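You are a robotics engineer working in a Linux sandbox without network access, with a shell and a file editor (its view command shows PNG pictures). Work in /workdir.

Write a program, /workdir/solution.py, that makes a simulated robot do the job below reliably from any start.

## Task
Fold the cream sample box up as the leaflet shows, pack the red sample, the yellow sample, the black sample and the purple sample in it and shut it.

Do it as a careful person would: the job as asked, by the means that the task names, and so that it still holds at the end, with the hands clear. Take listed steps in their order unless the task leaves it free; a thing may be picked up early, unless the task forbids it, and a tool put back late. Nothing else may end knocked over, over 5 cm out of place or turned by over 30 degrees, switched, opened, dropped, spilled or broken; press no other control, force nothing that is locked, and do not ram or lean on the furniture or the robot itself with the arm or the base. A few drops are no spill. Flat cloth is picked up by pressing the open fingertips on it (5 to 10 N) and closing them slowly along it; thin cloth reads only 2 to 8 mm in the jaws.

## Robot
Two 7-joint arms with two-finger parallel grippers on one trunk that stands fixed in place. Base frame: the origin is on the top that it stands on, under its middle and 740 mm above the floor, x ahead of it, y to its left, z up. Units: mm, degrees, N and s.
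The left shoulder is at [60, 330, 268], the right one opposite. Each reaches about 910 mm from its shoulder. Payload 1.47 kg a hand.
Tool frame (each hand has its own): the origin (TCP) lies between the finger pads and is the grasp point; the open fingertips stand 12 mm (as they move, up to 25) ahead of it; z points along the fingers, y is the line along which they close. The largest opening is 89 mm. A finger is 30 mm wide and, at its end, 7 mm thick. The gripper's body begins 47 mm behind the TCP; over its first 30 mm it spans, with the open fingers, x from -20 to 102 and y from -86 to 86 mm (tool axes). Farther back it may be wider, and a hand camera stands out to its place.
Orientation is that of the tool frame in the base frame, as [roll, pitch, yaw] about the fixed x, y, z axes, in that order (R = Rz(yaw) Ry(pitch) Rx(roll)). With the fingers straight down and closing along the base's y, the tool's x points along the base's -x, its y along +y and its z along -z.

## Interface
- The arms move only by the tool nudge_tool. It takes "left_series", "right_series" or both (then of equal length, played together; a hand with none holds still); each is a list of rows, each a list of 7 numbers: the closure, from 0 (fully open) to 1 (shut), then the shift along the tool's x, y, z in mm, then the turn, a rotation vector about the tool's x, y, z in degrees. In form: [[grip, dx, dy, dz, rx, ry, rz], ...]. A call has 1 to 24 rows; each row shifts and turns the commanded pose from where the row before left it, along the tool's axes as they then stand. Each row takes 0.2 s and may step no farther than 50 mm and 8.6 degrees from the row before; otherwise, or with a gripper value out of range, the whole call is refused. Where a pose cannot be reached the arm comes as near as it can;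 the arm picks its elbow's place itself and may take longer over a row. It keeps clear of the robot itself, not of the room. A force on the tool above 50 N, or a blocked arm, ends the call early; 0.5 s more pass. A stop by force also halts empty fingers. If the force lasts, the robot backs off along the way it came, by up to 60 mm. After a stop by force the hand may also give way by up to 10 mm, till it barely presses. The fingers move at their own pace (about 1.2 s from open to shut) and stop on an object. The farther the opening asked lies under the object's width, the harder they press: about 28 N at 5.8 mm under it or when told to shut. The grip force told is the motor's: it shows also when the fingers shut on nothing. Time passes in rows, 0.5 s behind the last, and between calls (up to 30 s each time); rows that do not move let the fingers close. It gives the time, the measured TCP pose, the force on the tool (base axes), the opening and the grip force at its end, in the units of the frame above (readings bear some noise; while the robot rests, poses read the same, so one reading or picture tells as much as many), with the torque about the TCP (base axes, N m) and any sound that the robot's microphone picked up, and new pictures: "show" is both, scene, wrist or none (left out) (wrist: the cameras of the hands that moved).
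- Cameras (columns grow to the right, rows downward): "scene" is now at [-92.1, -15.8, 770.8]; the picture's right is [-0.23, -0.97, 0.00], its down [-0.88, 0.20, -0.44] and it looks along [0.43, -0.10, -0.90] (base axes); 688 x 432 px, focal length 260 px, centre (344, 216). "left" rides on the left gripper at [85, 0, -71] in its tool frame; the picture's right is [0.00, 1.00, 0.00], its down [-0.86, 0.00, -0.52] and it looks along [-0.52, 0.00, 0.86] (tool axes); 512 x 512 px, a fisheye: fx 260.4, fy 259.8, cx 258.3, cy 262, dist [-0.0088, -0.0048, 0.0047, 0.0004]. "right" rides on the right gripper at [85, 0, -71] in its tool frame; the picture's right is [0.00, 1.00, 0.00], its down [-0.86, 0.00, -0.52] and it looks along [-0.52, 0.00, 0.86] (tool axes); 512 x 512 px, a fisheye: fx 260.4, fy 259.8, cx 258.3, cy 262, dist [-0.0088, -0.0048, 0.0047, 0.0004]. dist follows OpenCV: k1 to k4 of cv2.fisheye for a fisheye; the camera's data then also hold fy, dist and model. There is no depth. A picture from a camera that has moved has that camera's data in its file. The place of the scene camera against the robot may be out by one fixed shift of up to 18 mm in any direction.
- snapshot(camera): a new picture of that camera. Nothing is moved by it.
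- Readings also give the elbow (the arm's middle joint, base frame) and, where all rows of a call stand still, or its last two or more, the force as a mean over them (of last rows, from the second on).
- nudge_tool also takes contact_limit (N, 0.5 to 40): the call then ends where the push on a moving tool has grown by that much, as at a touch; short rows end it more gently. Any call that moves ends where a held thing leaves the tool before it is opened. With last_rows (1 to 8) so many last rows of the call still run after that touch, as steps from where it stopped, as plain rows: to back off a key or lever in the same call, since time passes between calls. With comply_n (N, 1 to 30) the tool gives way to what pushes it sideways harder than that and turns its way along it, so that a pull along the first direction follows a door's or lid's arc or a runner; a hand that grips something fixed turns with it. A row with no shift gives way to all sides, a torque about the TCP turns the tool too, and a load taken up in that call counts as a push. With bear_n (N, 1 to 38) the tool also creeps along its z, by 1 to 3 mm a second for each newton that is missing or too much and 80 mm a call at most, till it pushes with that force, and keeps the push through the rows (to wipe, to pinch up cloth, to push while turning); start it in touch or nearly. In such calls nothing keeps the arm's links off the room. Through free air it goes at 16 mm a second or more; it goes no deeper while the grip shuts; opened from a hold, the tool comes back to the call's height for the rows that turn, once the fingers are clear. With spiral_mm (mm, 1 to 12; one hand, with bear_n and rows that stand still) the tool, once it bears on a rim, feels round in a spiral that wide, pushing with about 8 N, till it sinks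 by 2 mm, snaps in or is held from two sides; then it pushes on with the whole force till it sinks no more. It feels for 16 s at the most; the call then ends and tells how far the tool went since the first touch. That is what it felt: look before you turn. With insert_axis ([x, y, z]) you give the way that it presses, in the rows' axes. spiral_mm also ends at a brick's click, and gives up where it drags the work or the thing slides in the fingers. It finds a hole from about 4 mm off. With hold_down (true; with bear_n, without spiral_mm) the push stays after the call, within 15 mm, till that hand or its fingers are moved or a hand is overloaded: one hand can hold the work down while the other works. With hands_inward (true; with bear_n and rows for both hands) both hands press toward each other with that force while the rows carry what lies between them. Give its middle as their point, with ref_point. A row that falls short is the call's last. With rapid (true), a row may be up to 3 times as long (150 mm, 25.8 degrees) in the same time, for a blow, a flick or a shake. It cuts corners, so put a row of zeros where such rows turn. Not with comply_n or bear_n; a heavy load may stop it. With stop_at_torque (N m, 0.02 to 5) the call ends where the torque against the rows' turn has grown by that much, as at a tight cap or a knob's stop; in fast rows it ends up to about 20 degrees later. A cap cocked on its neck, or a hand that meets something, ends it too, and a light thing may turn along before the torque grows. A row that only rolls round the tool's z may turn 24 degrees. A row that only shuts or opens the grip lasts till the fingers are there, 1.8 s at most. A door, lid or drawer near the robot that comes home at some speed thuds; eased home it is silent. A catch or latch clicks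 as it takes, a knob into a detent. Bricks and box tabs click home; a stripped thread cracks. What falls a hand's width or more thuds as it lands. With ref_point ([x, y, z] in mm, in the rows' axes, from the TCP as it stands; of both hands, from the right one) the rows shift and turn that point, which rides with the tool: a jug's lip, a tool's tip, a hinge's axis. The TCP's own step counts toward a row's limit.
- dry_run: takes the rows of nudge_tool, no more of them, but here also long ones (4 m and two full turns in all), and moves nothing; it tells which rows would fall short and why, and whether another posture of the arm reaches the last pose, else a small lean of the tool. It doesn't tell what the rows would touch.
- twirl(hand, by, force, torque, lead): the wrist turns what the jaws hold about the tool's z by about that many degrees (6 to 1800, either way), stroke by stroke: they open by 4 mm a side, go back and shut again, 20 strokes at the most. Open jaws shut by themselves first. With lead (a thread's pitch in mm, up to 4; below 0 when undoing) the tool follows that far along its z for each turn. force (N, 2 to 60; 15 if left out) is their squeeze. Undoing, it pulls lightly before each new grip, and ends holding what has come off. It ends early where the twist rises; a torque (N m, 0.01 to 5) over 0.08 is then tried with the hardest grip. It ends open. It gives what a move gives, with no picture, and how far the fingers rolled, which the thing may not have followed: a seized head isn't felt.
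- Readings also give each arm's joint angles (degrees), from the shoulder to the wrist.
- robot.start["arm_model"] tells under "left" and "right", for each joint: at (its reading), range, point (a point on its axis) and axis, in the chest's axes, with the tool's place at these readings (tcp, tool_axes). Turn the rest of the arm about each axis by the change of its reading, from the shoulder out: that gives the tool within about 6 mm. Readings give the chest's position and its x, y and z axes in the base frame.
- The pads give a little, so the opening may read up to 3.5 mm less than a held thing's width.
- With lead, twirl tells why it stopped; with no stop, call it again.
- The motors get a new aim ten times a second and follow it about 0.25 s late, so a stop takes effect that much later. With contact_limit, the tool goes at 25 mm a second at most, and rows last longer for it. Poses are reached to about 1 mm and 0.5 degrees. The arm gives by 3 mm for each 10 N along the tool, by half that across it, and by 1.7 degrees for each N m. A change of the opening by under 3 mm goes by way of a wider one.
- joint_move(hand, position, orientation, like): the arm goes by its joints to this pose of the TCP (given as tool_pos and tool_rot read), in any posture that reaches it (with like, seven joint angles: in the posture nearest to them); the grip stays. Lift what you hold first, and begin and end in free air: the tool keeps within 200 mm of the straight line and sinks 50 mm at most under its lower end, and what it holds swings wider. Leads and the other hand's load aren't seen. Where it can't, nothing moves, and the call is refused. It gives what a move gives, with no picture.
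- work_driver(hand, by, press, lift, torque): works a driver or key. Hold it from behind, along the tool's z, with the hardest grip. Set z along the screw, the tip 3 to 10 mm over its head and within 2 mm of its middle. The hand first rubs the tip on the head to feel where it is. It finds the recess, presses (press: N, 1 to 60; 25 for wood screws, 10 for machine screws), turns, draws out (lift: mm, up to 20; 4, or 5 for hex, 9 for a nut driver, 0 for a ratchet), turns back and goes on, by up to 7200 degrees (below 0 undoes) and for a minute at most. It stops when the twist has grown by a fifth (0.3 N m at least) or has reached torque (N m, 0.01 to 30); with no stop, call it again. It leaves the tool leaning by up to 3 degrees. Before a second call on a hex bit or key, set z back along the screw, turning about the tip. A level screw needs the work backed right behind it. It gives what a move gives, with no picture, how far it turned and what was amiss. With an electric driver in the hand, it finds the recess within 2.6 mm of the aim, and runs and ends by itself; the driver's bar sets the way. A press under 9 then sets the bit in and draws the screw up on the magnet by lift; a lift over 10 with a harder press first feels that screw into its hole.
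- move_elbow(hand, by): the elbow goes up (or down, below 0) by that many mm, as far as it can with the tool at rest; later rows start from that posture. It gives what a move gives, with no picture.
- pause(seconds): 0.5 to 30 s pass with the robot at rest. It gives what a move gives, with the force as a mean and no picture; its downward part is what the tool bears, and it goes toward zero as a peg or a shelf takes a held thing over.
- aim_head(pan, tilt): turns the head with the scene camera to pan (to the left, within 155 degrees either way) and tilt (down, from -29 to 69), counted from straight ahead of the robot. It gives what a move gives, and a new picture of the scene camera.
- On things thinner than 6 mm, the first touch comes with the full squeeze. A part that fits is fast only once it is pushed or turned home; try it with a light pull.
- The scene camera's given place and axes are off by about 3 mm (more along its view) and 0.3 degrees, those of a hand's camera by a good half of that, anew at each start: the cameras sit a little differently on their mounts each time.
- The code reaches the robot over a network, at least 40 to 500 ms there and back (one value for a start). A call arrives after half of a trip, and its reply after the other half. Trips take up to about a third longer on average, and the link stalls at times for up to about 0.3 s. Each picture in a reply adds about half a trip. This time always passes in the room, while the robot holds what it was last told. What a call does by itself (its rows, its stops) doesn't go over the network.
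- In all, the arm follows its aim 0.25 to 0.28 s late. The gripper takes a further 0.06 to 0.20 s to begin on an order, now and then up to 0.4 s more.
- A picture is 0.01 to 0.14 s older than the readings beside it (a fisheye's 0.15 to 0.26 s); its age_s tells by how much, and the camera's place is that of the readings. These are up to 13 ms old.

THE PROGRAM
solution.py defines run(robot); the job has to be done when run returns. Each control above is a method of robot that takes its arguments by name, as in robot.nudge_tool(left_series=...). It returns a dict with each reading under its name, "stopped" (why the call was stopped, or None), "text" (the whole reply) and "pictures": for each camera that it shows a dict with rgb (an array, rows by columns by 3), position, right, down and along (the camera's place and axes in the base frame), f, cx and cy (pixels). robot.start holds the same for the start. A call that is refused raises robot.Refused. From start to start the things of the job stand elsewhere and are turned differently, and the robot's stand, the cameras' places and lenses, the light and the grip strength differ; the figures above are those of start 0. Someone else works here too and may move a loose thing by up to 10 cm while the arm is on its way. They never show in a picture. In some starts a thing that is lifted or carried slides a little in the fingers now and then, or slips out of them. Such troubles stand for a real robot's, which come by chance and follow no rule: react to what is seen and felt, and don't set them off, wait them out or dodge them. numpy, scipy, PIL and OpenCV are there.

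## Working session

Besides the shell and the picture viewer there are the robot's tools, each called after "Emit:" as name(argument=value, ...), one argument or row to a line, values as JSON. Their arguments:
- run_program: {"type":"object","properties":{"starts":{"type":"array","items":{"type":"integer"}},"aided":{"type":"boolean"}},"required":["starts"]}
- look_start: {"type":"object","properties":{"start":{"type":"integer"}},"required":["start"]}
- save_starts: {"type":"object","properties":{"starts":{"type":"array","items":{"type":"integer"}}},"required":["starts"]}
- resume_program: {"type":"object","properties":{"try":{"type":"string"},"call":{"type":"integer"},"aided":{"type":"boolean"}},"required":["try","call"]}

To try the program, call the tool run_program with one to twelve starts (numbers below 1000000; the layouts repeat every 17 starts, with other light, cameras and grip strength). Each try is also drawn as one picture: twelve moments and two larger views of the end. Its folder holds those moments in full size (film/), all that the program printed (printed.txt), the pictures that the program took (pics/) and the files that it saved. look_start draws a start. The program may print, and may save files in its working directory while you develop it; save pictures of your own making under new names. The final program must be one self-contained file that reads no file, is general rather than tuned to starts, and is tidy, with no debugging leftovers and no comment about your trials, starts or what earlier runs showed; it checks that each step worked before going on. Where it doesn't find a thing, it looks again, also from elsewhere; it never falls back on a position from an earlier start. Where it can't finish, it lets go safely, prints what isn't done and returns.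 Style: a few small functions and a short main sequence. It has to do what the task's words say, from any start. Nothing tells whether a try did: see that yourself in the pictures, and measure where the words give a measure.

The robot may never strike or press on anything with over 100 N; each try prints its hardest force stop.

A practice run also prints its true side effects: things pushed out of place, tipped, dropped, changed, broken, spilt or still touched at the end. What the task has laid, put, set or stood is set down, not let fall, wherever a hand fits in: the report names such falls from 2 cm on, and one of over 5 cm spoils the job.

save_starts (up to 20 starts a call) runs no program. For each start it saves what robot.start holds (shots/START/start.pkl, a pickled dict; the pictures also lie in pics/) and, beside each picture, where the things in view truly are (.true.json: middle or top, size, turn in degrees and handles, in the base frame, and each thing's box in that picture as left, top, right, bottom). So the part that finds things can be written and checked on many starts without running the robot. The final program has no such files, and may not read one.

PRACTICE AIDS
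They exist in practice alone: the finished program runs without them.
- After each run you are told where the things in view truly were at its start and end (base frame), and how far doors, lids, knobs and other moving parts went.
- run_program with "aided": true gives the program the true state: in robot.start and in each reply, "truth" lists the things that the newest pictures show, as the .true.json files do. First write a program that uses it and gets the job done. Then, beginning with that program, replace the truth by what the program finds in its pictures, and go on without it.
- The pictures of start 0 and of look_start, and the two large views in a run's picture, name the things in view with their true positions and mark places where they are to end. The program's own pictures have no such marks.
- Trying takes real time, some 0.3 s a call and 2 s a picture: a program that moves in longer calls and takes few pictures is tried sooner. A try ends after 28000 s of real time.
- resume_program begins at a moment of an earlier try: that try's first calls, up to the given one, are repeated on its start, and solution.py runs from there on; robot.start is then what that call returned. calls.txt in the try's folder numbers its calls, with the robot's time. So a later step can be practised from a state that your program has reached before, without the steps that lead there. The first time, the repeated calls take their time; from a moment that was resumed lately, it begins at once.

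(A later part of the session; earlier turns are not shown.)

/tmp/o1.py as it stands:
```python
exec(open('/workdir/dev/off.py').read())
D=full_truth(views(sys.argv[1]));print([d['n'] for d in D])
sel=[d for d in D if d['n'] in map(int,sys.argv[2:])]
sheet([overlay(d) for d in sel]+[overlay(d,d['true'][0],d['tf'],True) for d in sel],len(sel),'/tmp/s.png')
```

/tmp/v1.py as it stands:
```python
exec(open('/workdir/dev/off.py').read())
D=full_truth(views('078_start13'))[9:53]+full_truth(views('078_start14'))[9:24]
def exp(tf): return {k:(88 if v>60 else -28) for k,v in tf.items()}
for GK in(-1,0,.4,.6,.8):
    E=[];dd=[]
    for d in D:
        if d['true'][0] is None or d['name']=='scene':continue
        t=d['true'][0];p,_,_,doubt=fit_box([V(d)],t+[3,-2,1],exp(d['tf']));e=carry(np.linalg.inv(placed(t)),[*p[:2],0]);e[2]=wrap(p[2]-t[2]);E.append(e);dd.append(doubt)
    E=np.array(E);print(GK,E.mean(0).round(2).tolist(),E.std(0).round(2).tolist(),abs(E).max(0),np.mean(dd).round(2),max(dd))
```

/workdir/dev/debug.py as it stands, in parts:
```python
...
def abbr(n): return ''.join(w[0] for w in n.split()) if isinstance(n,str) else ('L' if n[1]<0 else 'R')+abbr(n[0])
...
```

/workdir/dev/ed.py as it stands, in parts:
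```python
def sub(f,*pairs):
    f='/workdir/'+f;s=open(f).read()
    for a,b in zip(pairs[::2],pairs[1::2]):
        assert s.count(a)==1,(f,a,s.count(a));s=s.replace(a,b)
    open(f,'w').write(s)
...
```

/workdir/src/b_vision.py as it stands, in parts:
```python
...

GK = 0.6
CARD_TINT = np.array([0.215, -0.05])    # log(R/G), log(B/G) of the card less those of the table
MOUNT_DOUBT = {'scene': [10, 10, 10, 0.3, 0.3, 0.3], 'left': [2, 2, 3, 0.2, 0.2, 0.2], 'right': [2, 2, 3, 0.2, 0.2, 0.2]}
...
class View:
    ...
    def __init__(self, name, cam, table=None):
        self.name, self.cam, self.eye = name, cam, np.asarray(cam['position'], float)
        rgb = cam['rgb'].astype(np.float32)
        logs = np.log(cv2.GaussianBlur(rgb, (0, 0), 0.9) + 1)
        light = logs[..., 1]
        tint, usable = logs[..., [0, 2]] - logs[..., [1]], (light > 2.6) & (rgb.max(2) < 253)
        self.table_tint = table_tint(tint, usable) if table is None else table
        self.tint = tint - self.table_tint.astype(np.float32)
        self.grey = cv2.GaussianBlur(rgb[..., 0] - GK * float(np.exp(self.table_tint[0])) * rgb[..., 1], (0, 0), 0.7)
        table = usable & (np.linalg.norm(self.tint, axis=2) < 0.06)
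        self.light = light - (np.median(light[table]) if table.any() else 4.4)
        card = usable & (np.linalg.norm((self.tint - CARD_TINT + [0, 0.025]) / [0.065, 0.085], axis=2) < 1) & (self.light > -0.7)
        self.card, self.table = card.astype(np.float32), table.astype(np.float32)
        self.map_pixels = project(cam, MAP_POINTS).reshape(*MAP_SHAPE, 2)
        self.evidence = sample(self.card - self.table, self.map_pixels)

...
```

```bash
cd /workdir; cat src/e_packing.py src/f_planning.py src/g_job.py
```

```text
# ---------------------------------------------------------------- packing

SLOTS = {'red': (-35, 28), 'yellow': (35, 28), 'black': (-35, -24), 'purple': (35, -24)}    # the samples' places in the box
BOARD, FLOOR = 8, 3    # the heights of the sample board and of the box's floor


def sample_fit(view, colour):
    """For each cell of the map, how well a picture shows the sample there, and how well on the board."""
    red, blue, light = view.tint[..., 0], view.tint[..., 1], view.light
    glaze = {'red': (red > 0.65) & (abs(blue) < 0.3),
             'yellow': (blue < -0.55) & (abs(red - 0.4) < 0.2),
             'purple': (blue > 0.28) & (red > 0.33),
             'black': (light < -0.8) & (abs(red - 0.22) < 0.18) & (abs(blue) < 0.2)}[colour]
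    wood = (abs(red - 0.4) < 0.08) & (abs(blue + 0.3) < 0.17)
    pixels = project(view.cam, MAP_POINTS + 24 * Z).reshape(*MAP_SHAPE, 2)
    radius = CELL * np.hypot(*np.indices((27, 27)) - 13)

    def share(mask, inner, outer):
        ring = np.float32((radius >= inner) & (radius <= outer))
        return cv2.filter2D(sample(np.float32(mask), pixels), -1, ring / ring.sum())

    fit = np.maximum(share(glaze, 8, 20) - 2 * share(glaze, 25, 34) - 0.2, 0)
    fit *= share(wood + view.card + view.table > 0, 25, 39) > 0.45
    return fit.ravel(), (fit * share(wood, 25, 39)).ravel()


def sight_sample(views, colour, near=None):
    """The place of a sample's foot, or None."""
    fit, on_board = np.sum([sample_fit(view, colour) for view in views], axis=0)
    if near is not None:
        fit *= np.linalg.norm(MAP_POINTS - near, axis=1) < 130
    k = np.argmax(fit + 3 * on_board * (fit > 0))
    if fit[k] > 0.15:
        return MAP_POINTS[k] + (BOARD if on_board[k] > 0.3 * fit[k] else FLOOR) * Z


def round_sample(foot, lean, yaw, gap):
    """The spot with the fingers on either side of a sample."""
    r = turn(Z, yaw) @ turn(X, lean)
    return finger(foot + (3 + 15 * abs(r[2, 1])) * Z, r @ -Z, r @ -Y, gap)


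def clear_over(job, spot):
    """The spot, raised so that the hand and a sample in it pass over the other samples and the box."""
    rim = job.rim()
    away = np.linalg.norm(rim[:, :2] - (spot.tool[:2, 3] + 20 * spot.tool[:2, 2]), axis=1)
    return spot.shifted(max((rim[:, 2] + 8 - np.interp(away, [55, 85, 130, 160], [0, 55, 55, 200])).max(), 38) * Z)


def pack(job, hand, colour, lean, yaw):
    """Carries a sample to its slot, low over the table, and sets it down there."""
    def grasp():
        return job.local(round_sample(job.samples[colour], lean, yaw, 64))

    hand.jump(grasp().at_height(job.ceiling()))
    hand.go(clear_over(job, grasp()).shifted(30 * Z), step=25)
    if job.find_sample(hand, colour) > 25:
        raise Trouble('the sample has moved')
    hand.go(grasp().shifted(30 * Z), step=20)
    hand.go(grasp(), step=10)
    if hand.open_to(37, holding=True) < 38:
        raise Trouble('the sample is not between the fingers')
    start = Spot(grasp().shifted(-job.samples[colour][2] * Z).tool, hand.aim.grip)
    end = Spot(round_sample(np.array([*SLOTS[colour], 0]), lean, 0, 64).tool, hand.aim.grip)
    hand.go(*(clear_over(job, spot) for spot in hand.swing(start, end)), step=25)
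    job.look(hand)
    hand.go(clear_over(job, end), end.shifted(12 * Z), step=15)
    if hand.reading('finger_gap') < 38:
        raise Trouble('the sample has slipped out')
    hand.touch(end.shifted((FLOOR - 1) * Z))
    hand.open_to(58)
    job.samples[colour] = carry(job.frame, [*SLOTS[colour], FLOOR])
    hand.go(clear_over(job, hand.here()).shifted(30 * Z), step=20)
    if job.find_sample(hand, colour) > 12:
        raise Trouble('the sample is not in its slot')


def packing(job, colour):
    """The step that packs a sample, by the grasps that have most room where it now stands."""
    foot, grasps = job.samples[colour], []
    walls = carry(job.frame, job.rim())
    walls = walls[walls[:, 2] > 15, :2]
    for hand in job.hands:
        for lean in (0, -20, 20):
            yaws = job.place[2] + np.arange(0, 360, 15)
            frames, spot = placed(np.array([(*foot[:2], yaw) for yaw in yaws])), round_sample(BOARD * Z, lean, 0, 64)
            rooms = hand_room(hand, spot, frames)[0]
            for side in (36, -36):
                tips = frames[:, None, :2, 3] + side * frames[:, None, :2, 0]
                rooms = np.minimum(rooms, 5 * (np.linalg.norm(tips - walls, axis=2).min(1, initial=99) - 14))
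            best = np.argmax(rooms)
            grasps.append((rooms[best] - abs(lean) / 2, hand, lean, yaws[best]))
    enough = min(max(room for room, *_ in grasps) - 5, 0)
    ways = [Way([], [round_sample(np.array([*SLOTS[colour], FLOOR]), lean, 0, 64)],
                partial(pack, colour=colour, lean=lean, yaw=yaw), hand)
            for room, hand, lean, yaw in grasps if room >= enough]
    return Step(f'{colour} sample', ways, [])


# ---------------------------------------------------------------- finding room to work

PITCH = np.array([15.0, 15.0, 10.0])    # of the places that are tried for the box: x, y, yaw


def apart(a, b):
    return np.linalg.norm(a[..., :2] - b, axis=-1)


def hand_room(hand, spot, frames, ground=None):
    """How many mm a hand has to spare at a spot, for each of the box's frames, and its arm seen from above."""
    tools = frames @ spot.tool
    wrist, roll = hand.posture(tools)
    reach, tip = np.linalg.norm(wrist, axis=1), tools[:, :3, 3] + 24 * tools[:, :3, 2]
    camera, other = (tools @ [80, 0, -70, 1])[:, :2], hand.shoulder * [1, -1]
    arm = hand.shoulder + wrist[:, None] * np.array([[0.55], [0.7], [0.85], [1]])
    rooms = [reach - 255, 650 - reach, 3 * (155 - abs(roll)),
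             apart(tip, 0) - 115, apart(camera, 0) - 85, apart(arm, 0).min(1) - 110,
             apart(arm[:, 3], other) - 180, apart(camera, other) - 150]
    if ground:
        rooms.append(3 * (heading(wrist) * -hand.side + 25))
        if tip[0, 2] < 35:
            rooms.append(at_points(ground.clear, tip) - 25)
        if tip[0, 2] < 8:
            rooms.append(at_points(ground.inside, tip) - 25)
    return np.min(rooms, axis=0), arm


def options(job, step, frames):
    """Each way to do a step with each choice of hands, and the room that it has."""
    for way in step.ways:
        for holder, worker in (job.hands, job.hands[::-1]):
            if way.hand in (None, worker):
                held = [hand_room(holder, spot, frames, job.ground) for spot in way.holder]
                worked = [hand_room(worker, spot, frames, job.ground) for spot in way.worker]
                between = [apart(a[:, None], b[:, :, None]).min((1, 2)) - 120 for _, a in held for _, b in worked]
                first = {hand: spots[0] for hand, spots in ((holder, way.holder), (worker, way.worker)) if spots}
                yield np.min([room for room, _ in held + worked] + between, axis=0), way, first


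def box_room(job, frames):
    """How far the box keeps from other things, from the robot's feet and from falling off the table."""
    def laid(points):
        return frames[:, None, :2, 3] + np.einsum('nij,pj->npi', frames[:, :2, :2], points[:, :2])

    rim = job.rim()
    rooms = [at_points(job.ground.clear, laid(rim[rim[:, 2] < 35])).min(1) - 10,
             at_points(job.ground.inside, laid(np.array([[0, 0], [0, 70]]))).min(1) - 45]
    if rim[:, 2].max() > 15:
        standing = laid(rim[rim[:, 2] > 15][::2])
        rooms += [apart(standing, (x, y)).min(1) - radius for x, y, radius in FEET]
    return np.min(rooms, axis=0)


def worth(job, stages, frames):
    """The room for the next step at each place, and a score that also counts the steps that could follow there."""
    steps = [step for stage in stages for step in stage][:len(stages[0]) + 3]
    rooms = np.array([np.max([room for room, *_ in options(job, step, frames)], axis=0) for step in steps])
    rooms[:len(stages[0])] = -np.sort(-rooms[:len(stages[0])], axis=0)
    return rooms[0], 4 * np.minimum(rooms[0], 20) + np.clip(np.minimum.accumulate(rooms)[1:], -10, 20).sum(0) / 2


def efforts(costs, start, turning):
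    """The least cost of going from the start to each cell of the grid."""
    lengths = np.linalg.norm(np.indices((3, 3, 3 if turning else 1)).T - [1, 1, int(turning)], axis=3).T
    effort = np.full(costs.shape, np.inf)
    effort[start] = 0
    for _ in range(45):
        nearest = ndimage.grey_erosion(effort, structure=-lengths, mode='wrap')
        effort = np.minimum(effort, nearest + costs)
    return effort, lengths


def route(effort, lengths, cell):
    """The cells from the start to this one, as steps of the grid."""
    steps = []
    while effort[tuple(cell)] > 0:
        around = np.array(list(np.ndindex(lengths.shape))) - np.array(lengths.shape) // 2
        around = around[lengths.ravel() > 0]
        totals = effort[tuple(((cell + around) % effort.shape).T)] + np.linalg.norm(around, axis=1)
        steps.append(around[np.argmin(totals)])
        cell = (cell + steps[-1]) % effort.shape
    return -np.cumsum(np.reshape(steps[::-1], (-1, 3)), axis=0)


def sliding_grips(job, hand):
    """The spots at which a hand can take the box along: on a standing side, or else pressing on the flat card."""
    cameras = [-Y] if job.folds.get('back wall') else [Y, -Y]
    sides = [finger((87 * s, 0, 22), camera=camera, gap=30)
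             for s in (1, -1) for camera in cameras if job.folds.get(('side', s), 0) > 70]
    outward = unit([*job.place[:2] - hand.shoulder, 0]) @ job.frame[:3, :3]
    return sides or [spot for y in (0, 110) for spot in holds((0, y), outward, 0.25)]


def better_place(job, stages):
    """The best place for the steps ahead that one hand can slide the box to: its room, the hand, its grip, the way."""
    turning = any(job.folds.get(('side', s), 0) > 70 for s in SIDES)
    start = np.append(np.clip(np.round((job.place[:2] - [30, -330]) / PITCH[:2]), 1, [30, 43]).astype(int), 0)
    shape = (32, 45, 36 if turning else 1)
    places = job.place + PITCH * (np.array(list(np.ndindex(shape))) - start)
    frames, here = placed(places), np.ravel_multi_index(start, shape)
    clear = box_room(job, frames)
    usable = np.flatnonzero(clear >= min(clear[here], 0) - 4)
    rooms, scores = np.full((2, len(places)), -np.inf)
    rooms[usable], scores[usable] = worth(job, stages, frames[usable])
    best = (-np.inf, -np.inf, None, None, [])
    for hand in job.hands:
        for grip in sliding_grips(job, hand):
            if hand_room(hand, grip, frames[[here]], job.ground)[0] < -20:
                continue
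            costs, room = np.full(len(places), np.inf), hand_room(hand, grip, frames[usable], job.ground)[0]
            costs[usable] = np.where(room < -20, np.inf, np.maximum(8 - np.minimum(room, clear[usable]), 0) / 4)
            costs = costs.reshape(shape)
            costs[[0, -1]] = costs[:, [0, -1]] = np.inf
            effort, lengths = efforts(costs, tuple(start), turning)
            totals = scores + 2 * np.minimum(clear, 5) - 0.4 * effort.ravel()
            k = np.argmax(totals)
            if totals[k] > best[0]:
                way = route(effort, lengths, np.array(np.unravel_index(k, shape)))
                best = totals[k], rooms[k], hand, grip, job.place + PITCH * way
    return best[1:]


def slide_box(job, hand, grip, path):
    """Takes the box along a path of places. Flat card lags behind the fingers that press on it."""
    if not job.hover({hand: grip}):
        return
    path = ndimage.uniform_filter1d(np.vstack([job.place, path, path[-1]]), 3, axis=0, mode='nearest')[1:]
    spots = [job.local(grip.within(frame)) for frame in placed(path)]
    hand.go(grip.shifted(30 * Z))
    hand.go(grip, step=8)
    if grip.grip == 1:
        path, spots = path[:8], [grip.shifted(1.3 * (spot.tool - grip.tool)[:3, 3]) for spot in spots[:8]]
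        hand.go(grip, grip, grip, *spots, step=7, bear_n=8)
    elif hand.open_to(0, holding=True) > 0.5:
        hand.go(*(Spot(spot.shifted(1.5 * Z).tool, 1.0) for spot in spots), step=15)
    else:
        raise Trouble('the side is not between the fingers')
    job.place = path[-1]
    job.let_go()
    job.look(hand)


# ---------------------------------------------------------------- the job

class Job(Arms):
    """What is known of the box, the samples and the table, and how it is found out."""

    def __init__(self, robot):
        super().__init__(robot)
        self.folds, self.samples, self.done, self.offsets, self.tints, self.ground = {}, {}, set(), {}, {}, None
        self.to_do = ['finding the box and the samples', 'folding', 'packing', 'shutting']

    def rim(self):
        """Points along the box's edges, as it is now folded."""
        frames = panel_frames(np.zeros(3), self.folds)
        return np.vstack([carry(frames[name], np.vstack([panel[3], RIMS[name][0][3::7]]))
                          for name, panel in PANELS.items() if name != 'base'])

    def unpacked(self):
        return [colour for colour in SLOTS if f'{colour} sample' not in self.done]

    def ceiling(self):
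        return max(self.rim()[:, 2].max() + 85, 135)

    def view(self, name):
        cam = self.robot.snapshot(camera=name)['pictures'][name]
        return View(name, corrected(cam, self.offsets.get(name, np.zeros(6))), self.tints.get(name))

    def tour(self, middle):
        """Pictures of the table around a point from both hands, and of what lies beside the arms."""
        for hand in self.hands:
            towards = heading(middle - hand.shoulder)
            spots = [finger((*middle, self.ceiling() + up), camera=(*cs(towards + roll), 0), gap=87)
                     for roll, up in ((115 * hand.side, 75), (0, 15), (-115 * hand.side, 75))]
            spots.append(finger((430, 380 * hand.side, 310), (-0.2, 0.35 * hand.side, -1), (*cs(-30 * hand.side), 0), 87))
            for spot in spots:
                hand.jump(self.local(spot))
                yield self.view(hand.name)
            hand.jump(hand.home())

    def survey(self):
        """Finds the box, the samples and the free table, and trims the cameras on the flat blank."""
        for hand in self.hands:
            hand.face_front()
        self.jump({})
        scene = self.view('scene')
        self.place = search_box([scene], self.place, self.folds, 300, range(0, 360, 6))
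        views = [scene, *self.tour(np.clip(self.place[:2], [260, -90], [400, 90]))]
        self.place = search_box(views, self.place, self.folds, 300, range(0, 360, 6))
        self.place, _, offsets, doubt = fit_box(views, self.place, self.folds, [] if self.offsets else list(MOUNT_DOUBT))
        if doubt > 3:
            raise Lost('the box is not to be seen')
        if offsets:
            self.offsets = offsets
            self.tints = {name: np.median([v.table_tint for v in views if v.name == name], axis=0) for name in offsets}
            views = [View(v.name, corrected(v.cam, offsets[v.name]), self.tints[v.name]) for v in views]
        self.ground = Ground(views[1:], outlines(self.place, self.folds))
        for colour in self.unpacked():
            self.samples[colour] = sight_sample(views, colour)
            if self.samples[colour] is None:
                raise Lost(f'the {colour} sample is not to be seen')

    def locate(self, views):
        """Finds the box anew in these pictures, and tells how far it has moved."""
        rough = search_box(views, self.place, self.folds, 120, range(-32, 33, 4))
        place, _, _, doubt = fit_box(views, rough, self.folds)
        if doubt > 3:
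            raise Lost('the box is not to be seen')
        moved, self.place = np.linalg.norm((place - self.place) * [1, 1, 2]), place
        return moved

    def look(self, *hands):
        return self.locate([self.view(hand.name) for hand in hands])

    def find_sample(self, hand, colour):
        """Finds a sample anew, and tells how far it has moved."""
        before = self.samples[colour]
        foot = sight_sample([self.view(hand.name)], colour, before)
        if foot is None:
            raise Lost(f'the {colour} sample is not where it was')
        self.samples[colour] = foot
        return np.linalg.norm((foot - before)[:2])

    def measure(self, hands, outcomes):
        """Looks which of these outcomes the creases show; of near equals, it is the first."""
        def fit(outcome):
            folds = self.folds | outcome
            place = search_box(views, self.place, folds, 24, range(-9, 10, 3))
            return sum(view.matches(place, folds, 3).max() for view in views) + 40 * (outcome is outcomes[0])

        views = [self.view(hand.name) for hand in hands]
        seen = max(outcomes, key=fit)
        self.folds |= seen
        self.locate(views)
        return seen

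    def hover(self, spots):
        """Brings hands above their spots, and tells whether the box is still there."""
        self.jump({hand: spot.at_height(self.ceiling()) for hand, spot in spots.items()})
        return self.look(*spots) < 20

    def let_go(self):
        """Sets down a sample that is held, frees the fingers and takes the hands up."""
        for hand in self.hands:
            gap = hand.reading('finger_gap')
            if hand.holding and gap > 30:
                hand.touch(hand.here().at_height(20))
            if hand.holding or 0.5 < gap < 20:
                hand.open_to(gap + 22)
        self.move({hand: [hand.here().at_height(self.ceiling())]
                   for hand in self.hands if hand.tool()[2, 3] < self.ceiling() - 5}, step=25)


def remaining(job):
    """The stages that are not yet done."""
    stages = [*folding_stages(), *([packing(job, colour)] for colour in job.unpacked()), [shutting()]]
    stages = [[step for step in stage if step.title not in job.done] for stage in stages]
    return [stage for stage in stages if stage]


def make_room(job, stages):
    """Slides the box till the hands have room for a step of the next stage; gives that step, its way and first spots."""
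    for slides_left in range(5, -1, -1):
        room, way, first, step = max(((*option, step) for step in stages[0] for option in options(job, step, job.frame[None])),
                                     key=lambda choice: choice[0][0])
        if room[0] >= 0 or not slides_left:
            break
        better, hand, grip, path = better_place(job, stages)
        if better < room[0] + 5 or not len(path):
            break
        slide_box(job, hand, grip, path)
    if room[0] < -45:
        raise Trouble(f'the hands have no room for the {step.title}')
    return step, way, first


def attempt(job, stages):
    """One try at the next step."""
    step, way, first = make_room(job, stages)
    if not job.hover(first):
        return
    outcomes = step.outcomes[1:]
    try:
        way.act(job, *first)
        outcomes = step.outcomes
    finally:
        job.let_go()
        seen = outcomes and job.measure(first, outcomes)
    if seen and seen is not step.outcomes[0]:
        raise Trouble(f'the {step.title} has not stayed folded')
    job.done.add(step.title)


def work(job):
    """Goes through the steps; one that goes wrong is tried again, after a new survey if something is lost."""
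    tries, lost = Counter(), True
    while tries[len(job.to_do)] < 7:
        tries[len(job.to_do)] += 1
        try:
            if lost:
                job.survey()
            lost, stages = False, remaining(job)
            job.to_do = [step.title for stage in stages for step in stage]
            if not stages:
                return
            attempt(job, stages)
        except (Trouble, job.robot.Refused) as trouble:
            print('Setback:', trouble)
            lost |= isinstance(trouble, Lost)
            with suppress(Trouble):
                job.let_go()


def run(robot):
    job = Job(robot)
    work(job)
    with suppress(Trouble, robot.Refused):
        job.jump({})
    print(f'Not done: {", ".join(job.to_do)}.' if job.to_do else 'The box is folded, packed and shut.')
```

```bash
cd /workdir; cat dev/debug.py dev/mk dev/ed.py dev/off.py; cat /tmp/p1.py
```

```text
# ---- DEV ONLY
import pickle, time, json, base64
np.set_printoptions(suppress=True, linewidth=170, precision=1)
SHORT = {'left side':('side',-1),'right side':('side',1),'left front ear':('front ear',-1),'right front ear':('front ear',1),
 'left back ear':('back ear',-1),'right back ear':('back ear',1),'left lid wing':('wing',-1),'right lid wing':('wing',1),'lid flap':'flap',
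 'lid':'lid','back wall':'back wall','front wall':'front wall','wall top':'wall top','inner wall':'inner wall'}
def abbr(n): return ''.join(w[0] for w in n.split()) if isinstance(n,str) else ('L' if n[1]<0 else 'R')+abbr(n[0])
def true_state(tr):
    t={x['name']:x for x in tr or []};folds={};a=[];w=[]
    for k,n in SHORT.items():
        for name,x in t.items():
            if name.startswith('cream sample box') and (name[17:]==k or (k in('wall top','inner wall') and name.endswith(k))): folds[n]=x['now']
    if 'cream sample box' not in t: return None,folds
    b=t['cream sample box'];yaw=b['yaw'];a=[(0,0)];w=[b['centre'][:2]]
    for k,v in {'left side':(-86.5,0),'right side':(86.5,0),'front wall':(0,-66.5),'back wall':(0,66.5)}.items():
        if 'cream sample box '+k in t: a.append(v);w.append(t['cream sample box '+k]['pivot'][:2])
    a=np.array(a,float);w=np.array(w,float)
    if len(a)>3:
        A=a-a.mean(0);W=w-w.mean(0);y2=np.degrees(np.arctan2((A[:,0]*W[:,1]-A[:,1]*W[:,0]).sum(),(A*W).sum()));yaw+=np.clip(wrap(y2-yaw),-0.5,0.5)
    return np.array([*(w.mean(0)-turn(Z,yaw)[:2,:2]@a.mean(0)),yaw]),folds
def fstr(f): return ' '.join(f'{abbr(k)}={v:.0f}' for k,v in sorted(f.items(),key=lambda kv:abbr(kv[0])) if abs(v)>1.5)
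LOG=open('log.txt','w')
def log(*a): print(*a,file=LOG,flush=True)
class Logged:
    def __init__(s,robot,n=0):
        s._r=robot;s.start=robot.start;s.Refused=robot.Refused;s.n=n;s.truth=None;s.t0=time.time();s.time=0;s.job=None
    def __getattr__(s,name):
        def call(**kw):
            short={k[0] if k.endswith('series') else k:(len(v) if k.endswith('series') else np.round(v).tolist() if isinstance(v,list) else v) for k,v in kw.items()}
            try: r=getattr(s._r,name)(**kw)
            except s.Refused as e:
                s.n+=1;log(f'#{s.n} {name} {short} REFUSED {e}');raise
            s.n+=1;s.time=r.get('time',s.time)
            if r.get('truth'): s.truth=r['truth']
            log(f'#{s.n} {name} {short} t={s.time} {r.get("stopped") or ""}')
            if name not in('snapshot','dry_run'):
                B=np.linalg.inv(s.job.frame) if s.job else np.eye(4)
                for h in('left','right'):
                    if h+'_tool_pos' in r and (h+'_series' in kw or kw.get('hand')==h or np.linalg.norm(r[h+'_force'])>2.5):
                        R=Rotation.from_euler('xyz',r[h+'_tool_rot'],degrees=True).as_matrix()
                        log(f"    {h[0]} tip{carry(B,r[h+'_tool_pos']+24.4*R[:,2])} F{B[:3,:3]@r[h+'_force']} g{r[h+'_finger_gap']}/{r[h+'_finger_force']} q{np.round(r[h+'_joint angles']).astype(int)}")
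                for l in r['text'].split('\n'):
                    if any(k in l for k in('heard','out of reach','leant')): log('    | '+l[:300])
                if r.get('truth'):
                    p,f=true_state(r['truth']);log('      T',p,fstr(f))
            return r
        return call

class Enough(Exception): pass
STATE=None;STOP=lambda job:False;KEEP=True;BRIEF=[];RB=None
def note(*a):
    t=' '.join(str(x) for x in a);log('=====',t);BRIEF.append(t)
def _hook():
    global attempt,make_room,slide_box,run,print
    init,locate,survey,find,view,att,mr,sb,run0=Job.__init__,Job.locate,Job.survey,Job.find_sample,Job.view,attempt,make_room,slide_box,run
    keys=('place','folds','samples','done','offsets','tints','to_do')
    def init2(s,robot):
        if STATE: robot.start.setdefault('arm_model',STATE['arm_model'])
        init(s,robot);robot.job=s;s.skip=bool(STATE);s.views=[]
        if STATE:
            for k in keys:setattr(s,k,STATE[k])
            s.ground=Ground.__new__(Ground);s.ground.inside,s.ground.clear=(g.astype(float) for g in STATE['ground'])
            for h,(t,g) in zip(s.hands,STATE['aims']):h.aim=Spot(t,g)
    def err(s):
        p,f=true_state(s.robot.truth)
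        if p is None:return None
        e=carry(np.linalg.inv(placed(p)),[*s.place[:2],0]);e[2]=wrap(s.place[2]-p[2]);return e
    def view2(s,name):
        v=view(s,name);s.views.append(dict(name=name,pic=v.cam,tint=v.table_tint,truth=s.robot.truth,place=s.place.copy(),folds=dict(s.folds),n=s.robot.n))
        if KEEP:
            d=dict(s.views[-1]);d['pic']={k:x for k,x in v.cam.items() if k!='rgb'};d['png']=cv2.imencode('.png',v.cam['rgb'])[1]
            with open('views.pkl','ab') as f:pickle.dump(d,f)
        s.views=s.views[-3:];return v
    def locate2(s,views):
        m=locate(s,views);e=err(s);log('   LOOK',[v.name[0] for v in views],'moved',round(m,1),'err',e,'|',fstr(s.folds))
        if e is not None and np.linalg.norm(e)>4:note('ERR',e)
        return m
    def survey2(s):
        if s.skip:s.skip=False;return
        survey(s);note('survey',s.place.round(),'err',err(s));log(s.samples,s.offsets)
    def find2(s,hand,colour):
        m=find(s,hand,colour);t=[x for x in s.robot.truth or[] if x['name']==colour+' sample']
        log('   SAMPLE',colour,round(m,1),s.samples[colour],t and (t[0]['centre'],t[0]['tilt']));return m
    def att2(job,stages):
        pickle.dump({**{k:getattr(job,k) for k in keys},'n':job.robot.n,'arm_model':job.robot.start['arm_model'],'aims':[tuple(h.aim) for h in job.hands],
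            'ground':[np.clip(np.round(g),-120,120).astype(np.int8) for g in(job.ground.inside,job.ground.clear)]},open(f'state{job.robot.n}.pkl','wb'))
        if STOP(job):raise Enough
        job.cur=None;n=job.robot.n
        try:att(job,stages)
        finally:
            f=true_state(job.robot.truth)[1];c=job.cur
            if c:note(f'#{n} {c[0]}',*(f'{abbr(k)}={job.folds.get(k,0):.0f}/{f.get(k,-1):.0f}' for k in(c[1].outcomes or[[]])[0]))
    def mr2(job,stages):
        step,way,first=mr(job,stages);room=max(r[0] for r,_,_ in options(job,step,job.frame[None]))
        job.cur=(f"{list(first)[-1].name[0]}{room:.0f} {'' if step.outcomes else step.title}",step);log('===== BEGIN',step.title,job.cur[0],job.place);return step,way,first
    def sb2(job,hand,grip,path):
        log('===== SLIDE',hand.name,grip.tool[:3,3],grip.tool[:3,0],path[-1]);sb(job,hand,grip,path);note('slide',hand.name[0],path[-1].round().astype(int),(job.place-path[-1]).round().astype(int))
    pr=print
    def print2(*a,**k):
        if k:return pr(*a,**k)
        note(*(str(x)[:110] for x in a))
    def run2(robot):
        robot=Logged(robot,STATE['n'] if STATE else 0)
        try:run0(robot)
        except Enough:pass
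        except Exception:
            import traceback;note(traceback.format_exc()[-600:])
        note(f't={robot.time} real={time.time()-robot.t0:.0f}',fstr(true_state(robot.truth)[1]));open('brief.txt','w').write('\n'.join(BRIEF)+'\n');pr(BRIEF[-1])
    Job.__init__,Job.locate,Job.survey,Job.find_sample,Job.view,attempt,make_room,slide_box,run,print=init2,locate2,survey2,find2,view2,att2,mr2,sb2,run2,print2
_hook()
#!/bin/sh
# mk [state.pkl]
cd /workdir; cat src/*.py dev/debug.py dev/t1.py > solution.py
[ -n "$1" ] && python3 -c "
import sys,base64,zlib;print('import zlib;STATE=pickle.loads(zlib.decompress(base64.b64decode(%r)))'%base64.b64encode(zlib.compress(open(sys.argv[1],'rb').read(),9)))" $1 >> solution.py
python3 -m py_compile solution.py; wc -c solution.py; date
def sub(f,*pairs):
    f='/workdir/'+f;s=open(f).read()
    for a,b in zip(pairs[::2],pairs[1::2]):
        assert s.count(a)==1,(f,a,s.count(a));s=s.replace(a,b)
    open(f,'w').write(s)
def cut(f,a,b,new):
    f='/workdir/'+f;s=open(f).read();i=s.index(a);j=s.index(b,i) if b else len(s);open(f,'w').write(s[:i]+new+s[j:])
A,B,C,D,E,F,G='src/a_geometry.py src/b_vision.py src/c_hands.py src/d_folding.py src/e_packing.py src/f_planning.py src/g_job.py'.split()
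import sys,time,glob,pickle,os
sys.path.insert(0,'/workdir/dev');os.chdir('/tmp')
exec(''.join(open(f).read() for f in sorted(glob.glob('/workdir/src/*.py')))+open('/workdir/dev/debug.py').read())
from util import sheet
def surveys(pat='076*'):
    for f in sorted(glob.glob(f'/workdir/runs/{pat}/survey.pkl')):
        K=pickle.load(open(f,'rb'));tr=sum((k['truth'] for k in K),[]);yield f.split('/')[3],K,true_state(tr)[0],tr
import builtins;print=builtins.print
def views(run):
    out=[]
    with open(glob.glob(f'/workdir/runs/{run}/views.pkl')[0],'rb') as f:
        while True:
            try:d=pickle.load(f)
            except EOFError:return out
            d['pic']['rgb']=cv2.imdecode(d['png'],1);d['true']=true_state(d['truth']);out.append(d)
def V(d):return View(d['name'],d['pic'],d['tint'])
def overlay(d,place=None,folds=None,mask=False):
    im=np.clip(d['pic']['rgb'].astype(float)*1.4,0,255).astype(np.uint8)
    if mask:
        v=V(d);im=im//2;im[...,0]+=(100*v.card).astype(np.uint8);im[...,1]+=(100*v.table).astype(np.uint8)
    if place is not None:
        for o in outlines(place,folds):
            p=np.vstack([np.linspace(a,b,8) for a,b in zip(o,np.roll(o,-1,0))])
            cv2.polylines(im,[np.round(np.clip(project(d['pic'],p),-3000,3000)*16).astype(np.int32)],True,(0,90,255),1,cv2.LINE_AA,4)
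    cv2.putText(im,f"{d['n']} {d['name'][0]}",(5,20),0,0.6,(255,255,0),1);return im
def full_truth(D):
    f={}
    for d in D:
        f={**f,**d['true'][1]};d['tf']={k:v for k,v in f.items() if abs(v)>1.5}
    for a,b in zip(D,D[1:]):
        if b['n']==a['n']+1:a['tf']=b['tf']
    return D
exec(open('/workdir/dev/off.py').read())
import builtins;print=builtins.print
class FakeRobot:
    start=pickle.load(open('/workdir/shots/0/start.pkl','rb'))
def plan(job):
    out=[]
    global slide_box
    def slide_box(job,hand,grip,path):
        job.place=path[:10 if grip.grip==1 else 999][-1];out.append(f'\n   MOVE {hand.name[0]} {len(path)} -> {job.place.round()}:')
    while stages:=remaining(job):
        try: step,way,first=make_room(job,stages)
        except Trouble as t: out.append(str(t));step=stages[0][0]
        else: out.append(f"{abbr(list(step.rests)[-1]) if step.rests else step.title[:3]}:{job.cur[0]}")
        job.folds.update({k:v[0] for k,v in step.rests.items()})
        if not step.rests: job.packed.add(step.title.split()[0])
    return out
if __name__=='__main__':
  for name,K,true,tr in surveys(sys.argv[1] if len(sys.argv)>1 else '076*'):
    job=Job(FakeRobot);job.place=true.copy();t=time.time()
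    V=[View(k['name'],k['pic']) for k in K]
    job.ground=Ground([v for v in V if v.name!='scene'],outlines(true,{}))
    job.samples={c:sight_sample(V,c) for c in SLOTS}
    T={x['name']:x for x in tr}
    print([None if p is None else (p-T[c+' sample']['centre']).tolist() for c,p in job.samples.items()])
    job.samples={c:np.array([*T[c+' sample']['centre'][:2],8]) for c in SLOTS}
    print(name,true.round(),*plan(job),round(time.time()-t))
```

```bash
cd /workdir; exec 2>&1; python3 - <<'E'
exec(open('dev/ed.py').read())
sub(B,"GK = 0.6\n","","GK * float","0.7 * float")
s=open('/tmp/p1.py').read()
s=s.replace("abbr(list(step.rests)[-1]) if step.rests else step.title[:3]","''.join(w[0] for w in step.title.split())")
s=s.replace("""        job.folds.update({k:v[0] for k,v in step.rests.items()})
        if not step.rests: job.packed.add(step.title.split()[0])""","""        if step.outcomes: job.folds.update(step.outcomes[0])
        job.done.add(step.title)""").replace("path[:10 if","path[:8 if")
open('/tmp/p1.py','w').write(s)
open('dev/t1.py','w').write("STOP=lambda job:'front wall' in job.done or job.robot.time>450\n")
E
cp /tmp/p1.py /tmp/o1.py /tmp/v1.py dev/old/ ; dev/mk; time python3 /tmp/p1.py '076_start1[34]'
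```

```text
64897 solution.py
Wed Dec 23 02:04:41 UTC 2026
[[-3.0, 2.0, -10.0], [-3.0, -4.0, -10.0], [-1.0, 1.0, -10.0], [-1.0, 2.0, -10.0]]
076_start13 [196.   4.  85.] 
   MOVE l 9 -> [316. -26.  85.]: ls:r29  rs:l9  lfe:r68  rfe:l47  
   MOVE l 17 -> [301. -26. 255.]: fw:r25  lbe:l31  rbe:r22  
   MOVE l 11 -> [ 136. -176.  325.]: rlw:r23  llw:l22  lf:l9  
   MOVE l 10 -> [ 286. -116.  295.]: bw:l20  rs:l89 red sample ys:l59 yellow sample bs:l113 black sample ps:l10 purple sample 
   MOVE l 6 -> [301. -71. 235.]: l:r21  8
[[18.0, 15.0, -10.0], [2.0, 0.0, -10.0], [-1.0, 5.0, -10.0], [-2.0, 2.0, -10.0]]
076_start14 [ 264. -173.  168.] 
   MOVE l 9 -> [219. -53. 168.]: ls:r10  
   MOVE l 7 -> [309. -23.  98.]: rs:l22  lfe:r77  rfe:l57  
   MOVE l 16 -> [294. -38. 258.]: fw:r24  rbe:r20  lbe:l19  
   MOVE l 10 -> [ 144. -173.  328.]: llw:l19  rlw:r17  lf:l9  
   MOVE l 9 -> [279. -83. 298.]: bw:l22  rs:r21 red sample ys:l65 yellow sample bs:l134 black sample ps:l104 purple sample 
   MOVE l 6 -> [354. -83. 358.]: l:l31  10

real	0m18.655s
user	0m18.730s
sys	0m1.854s
```

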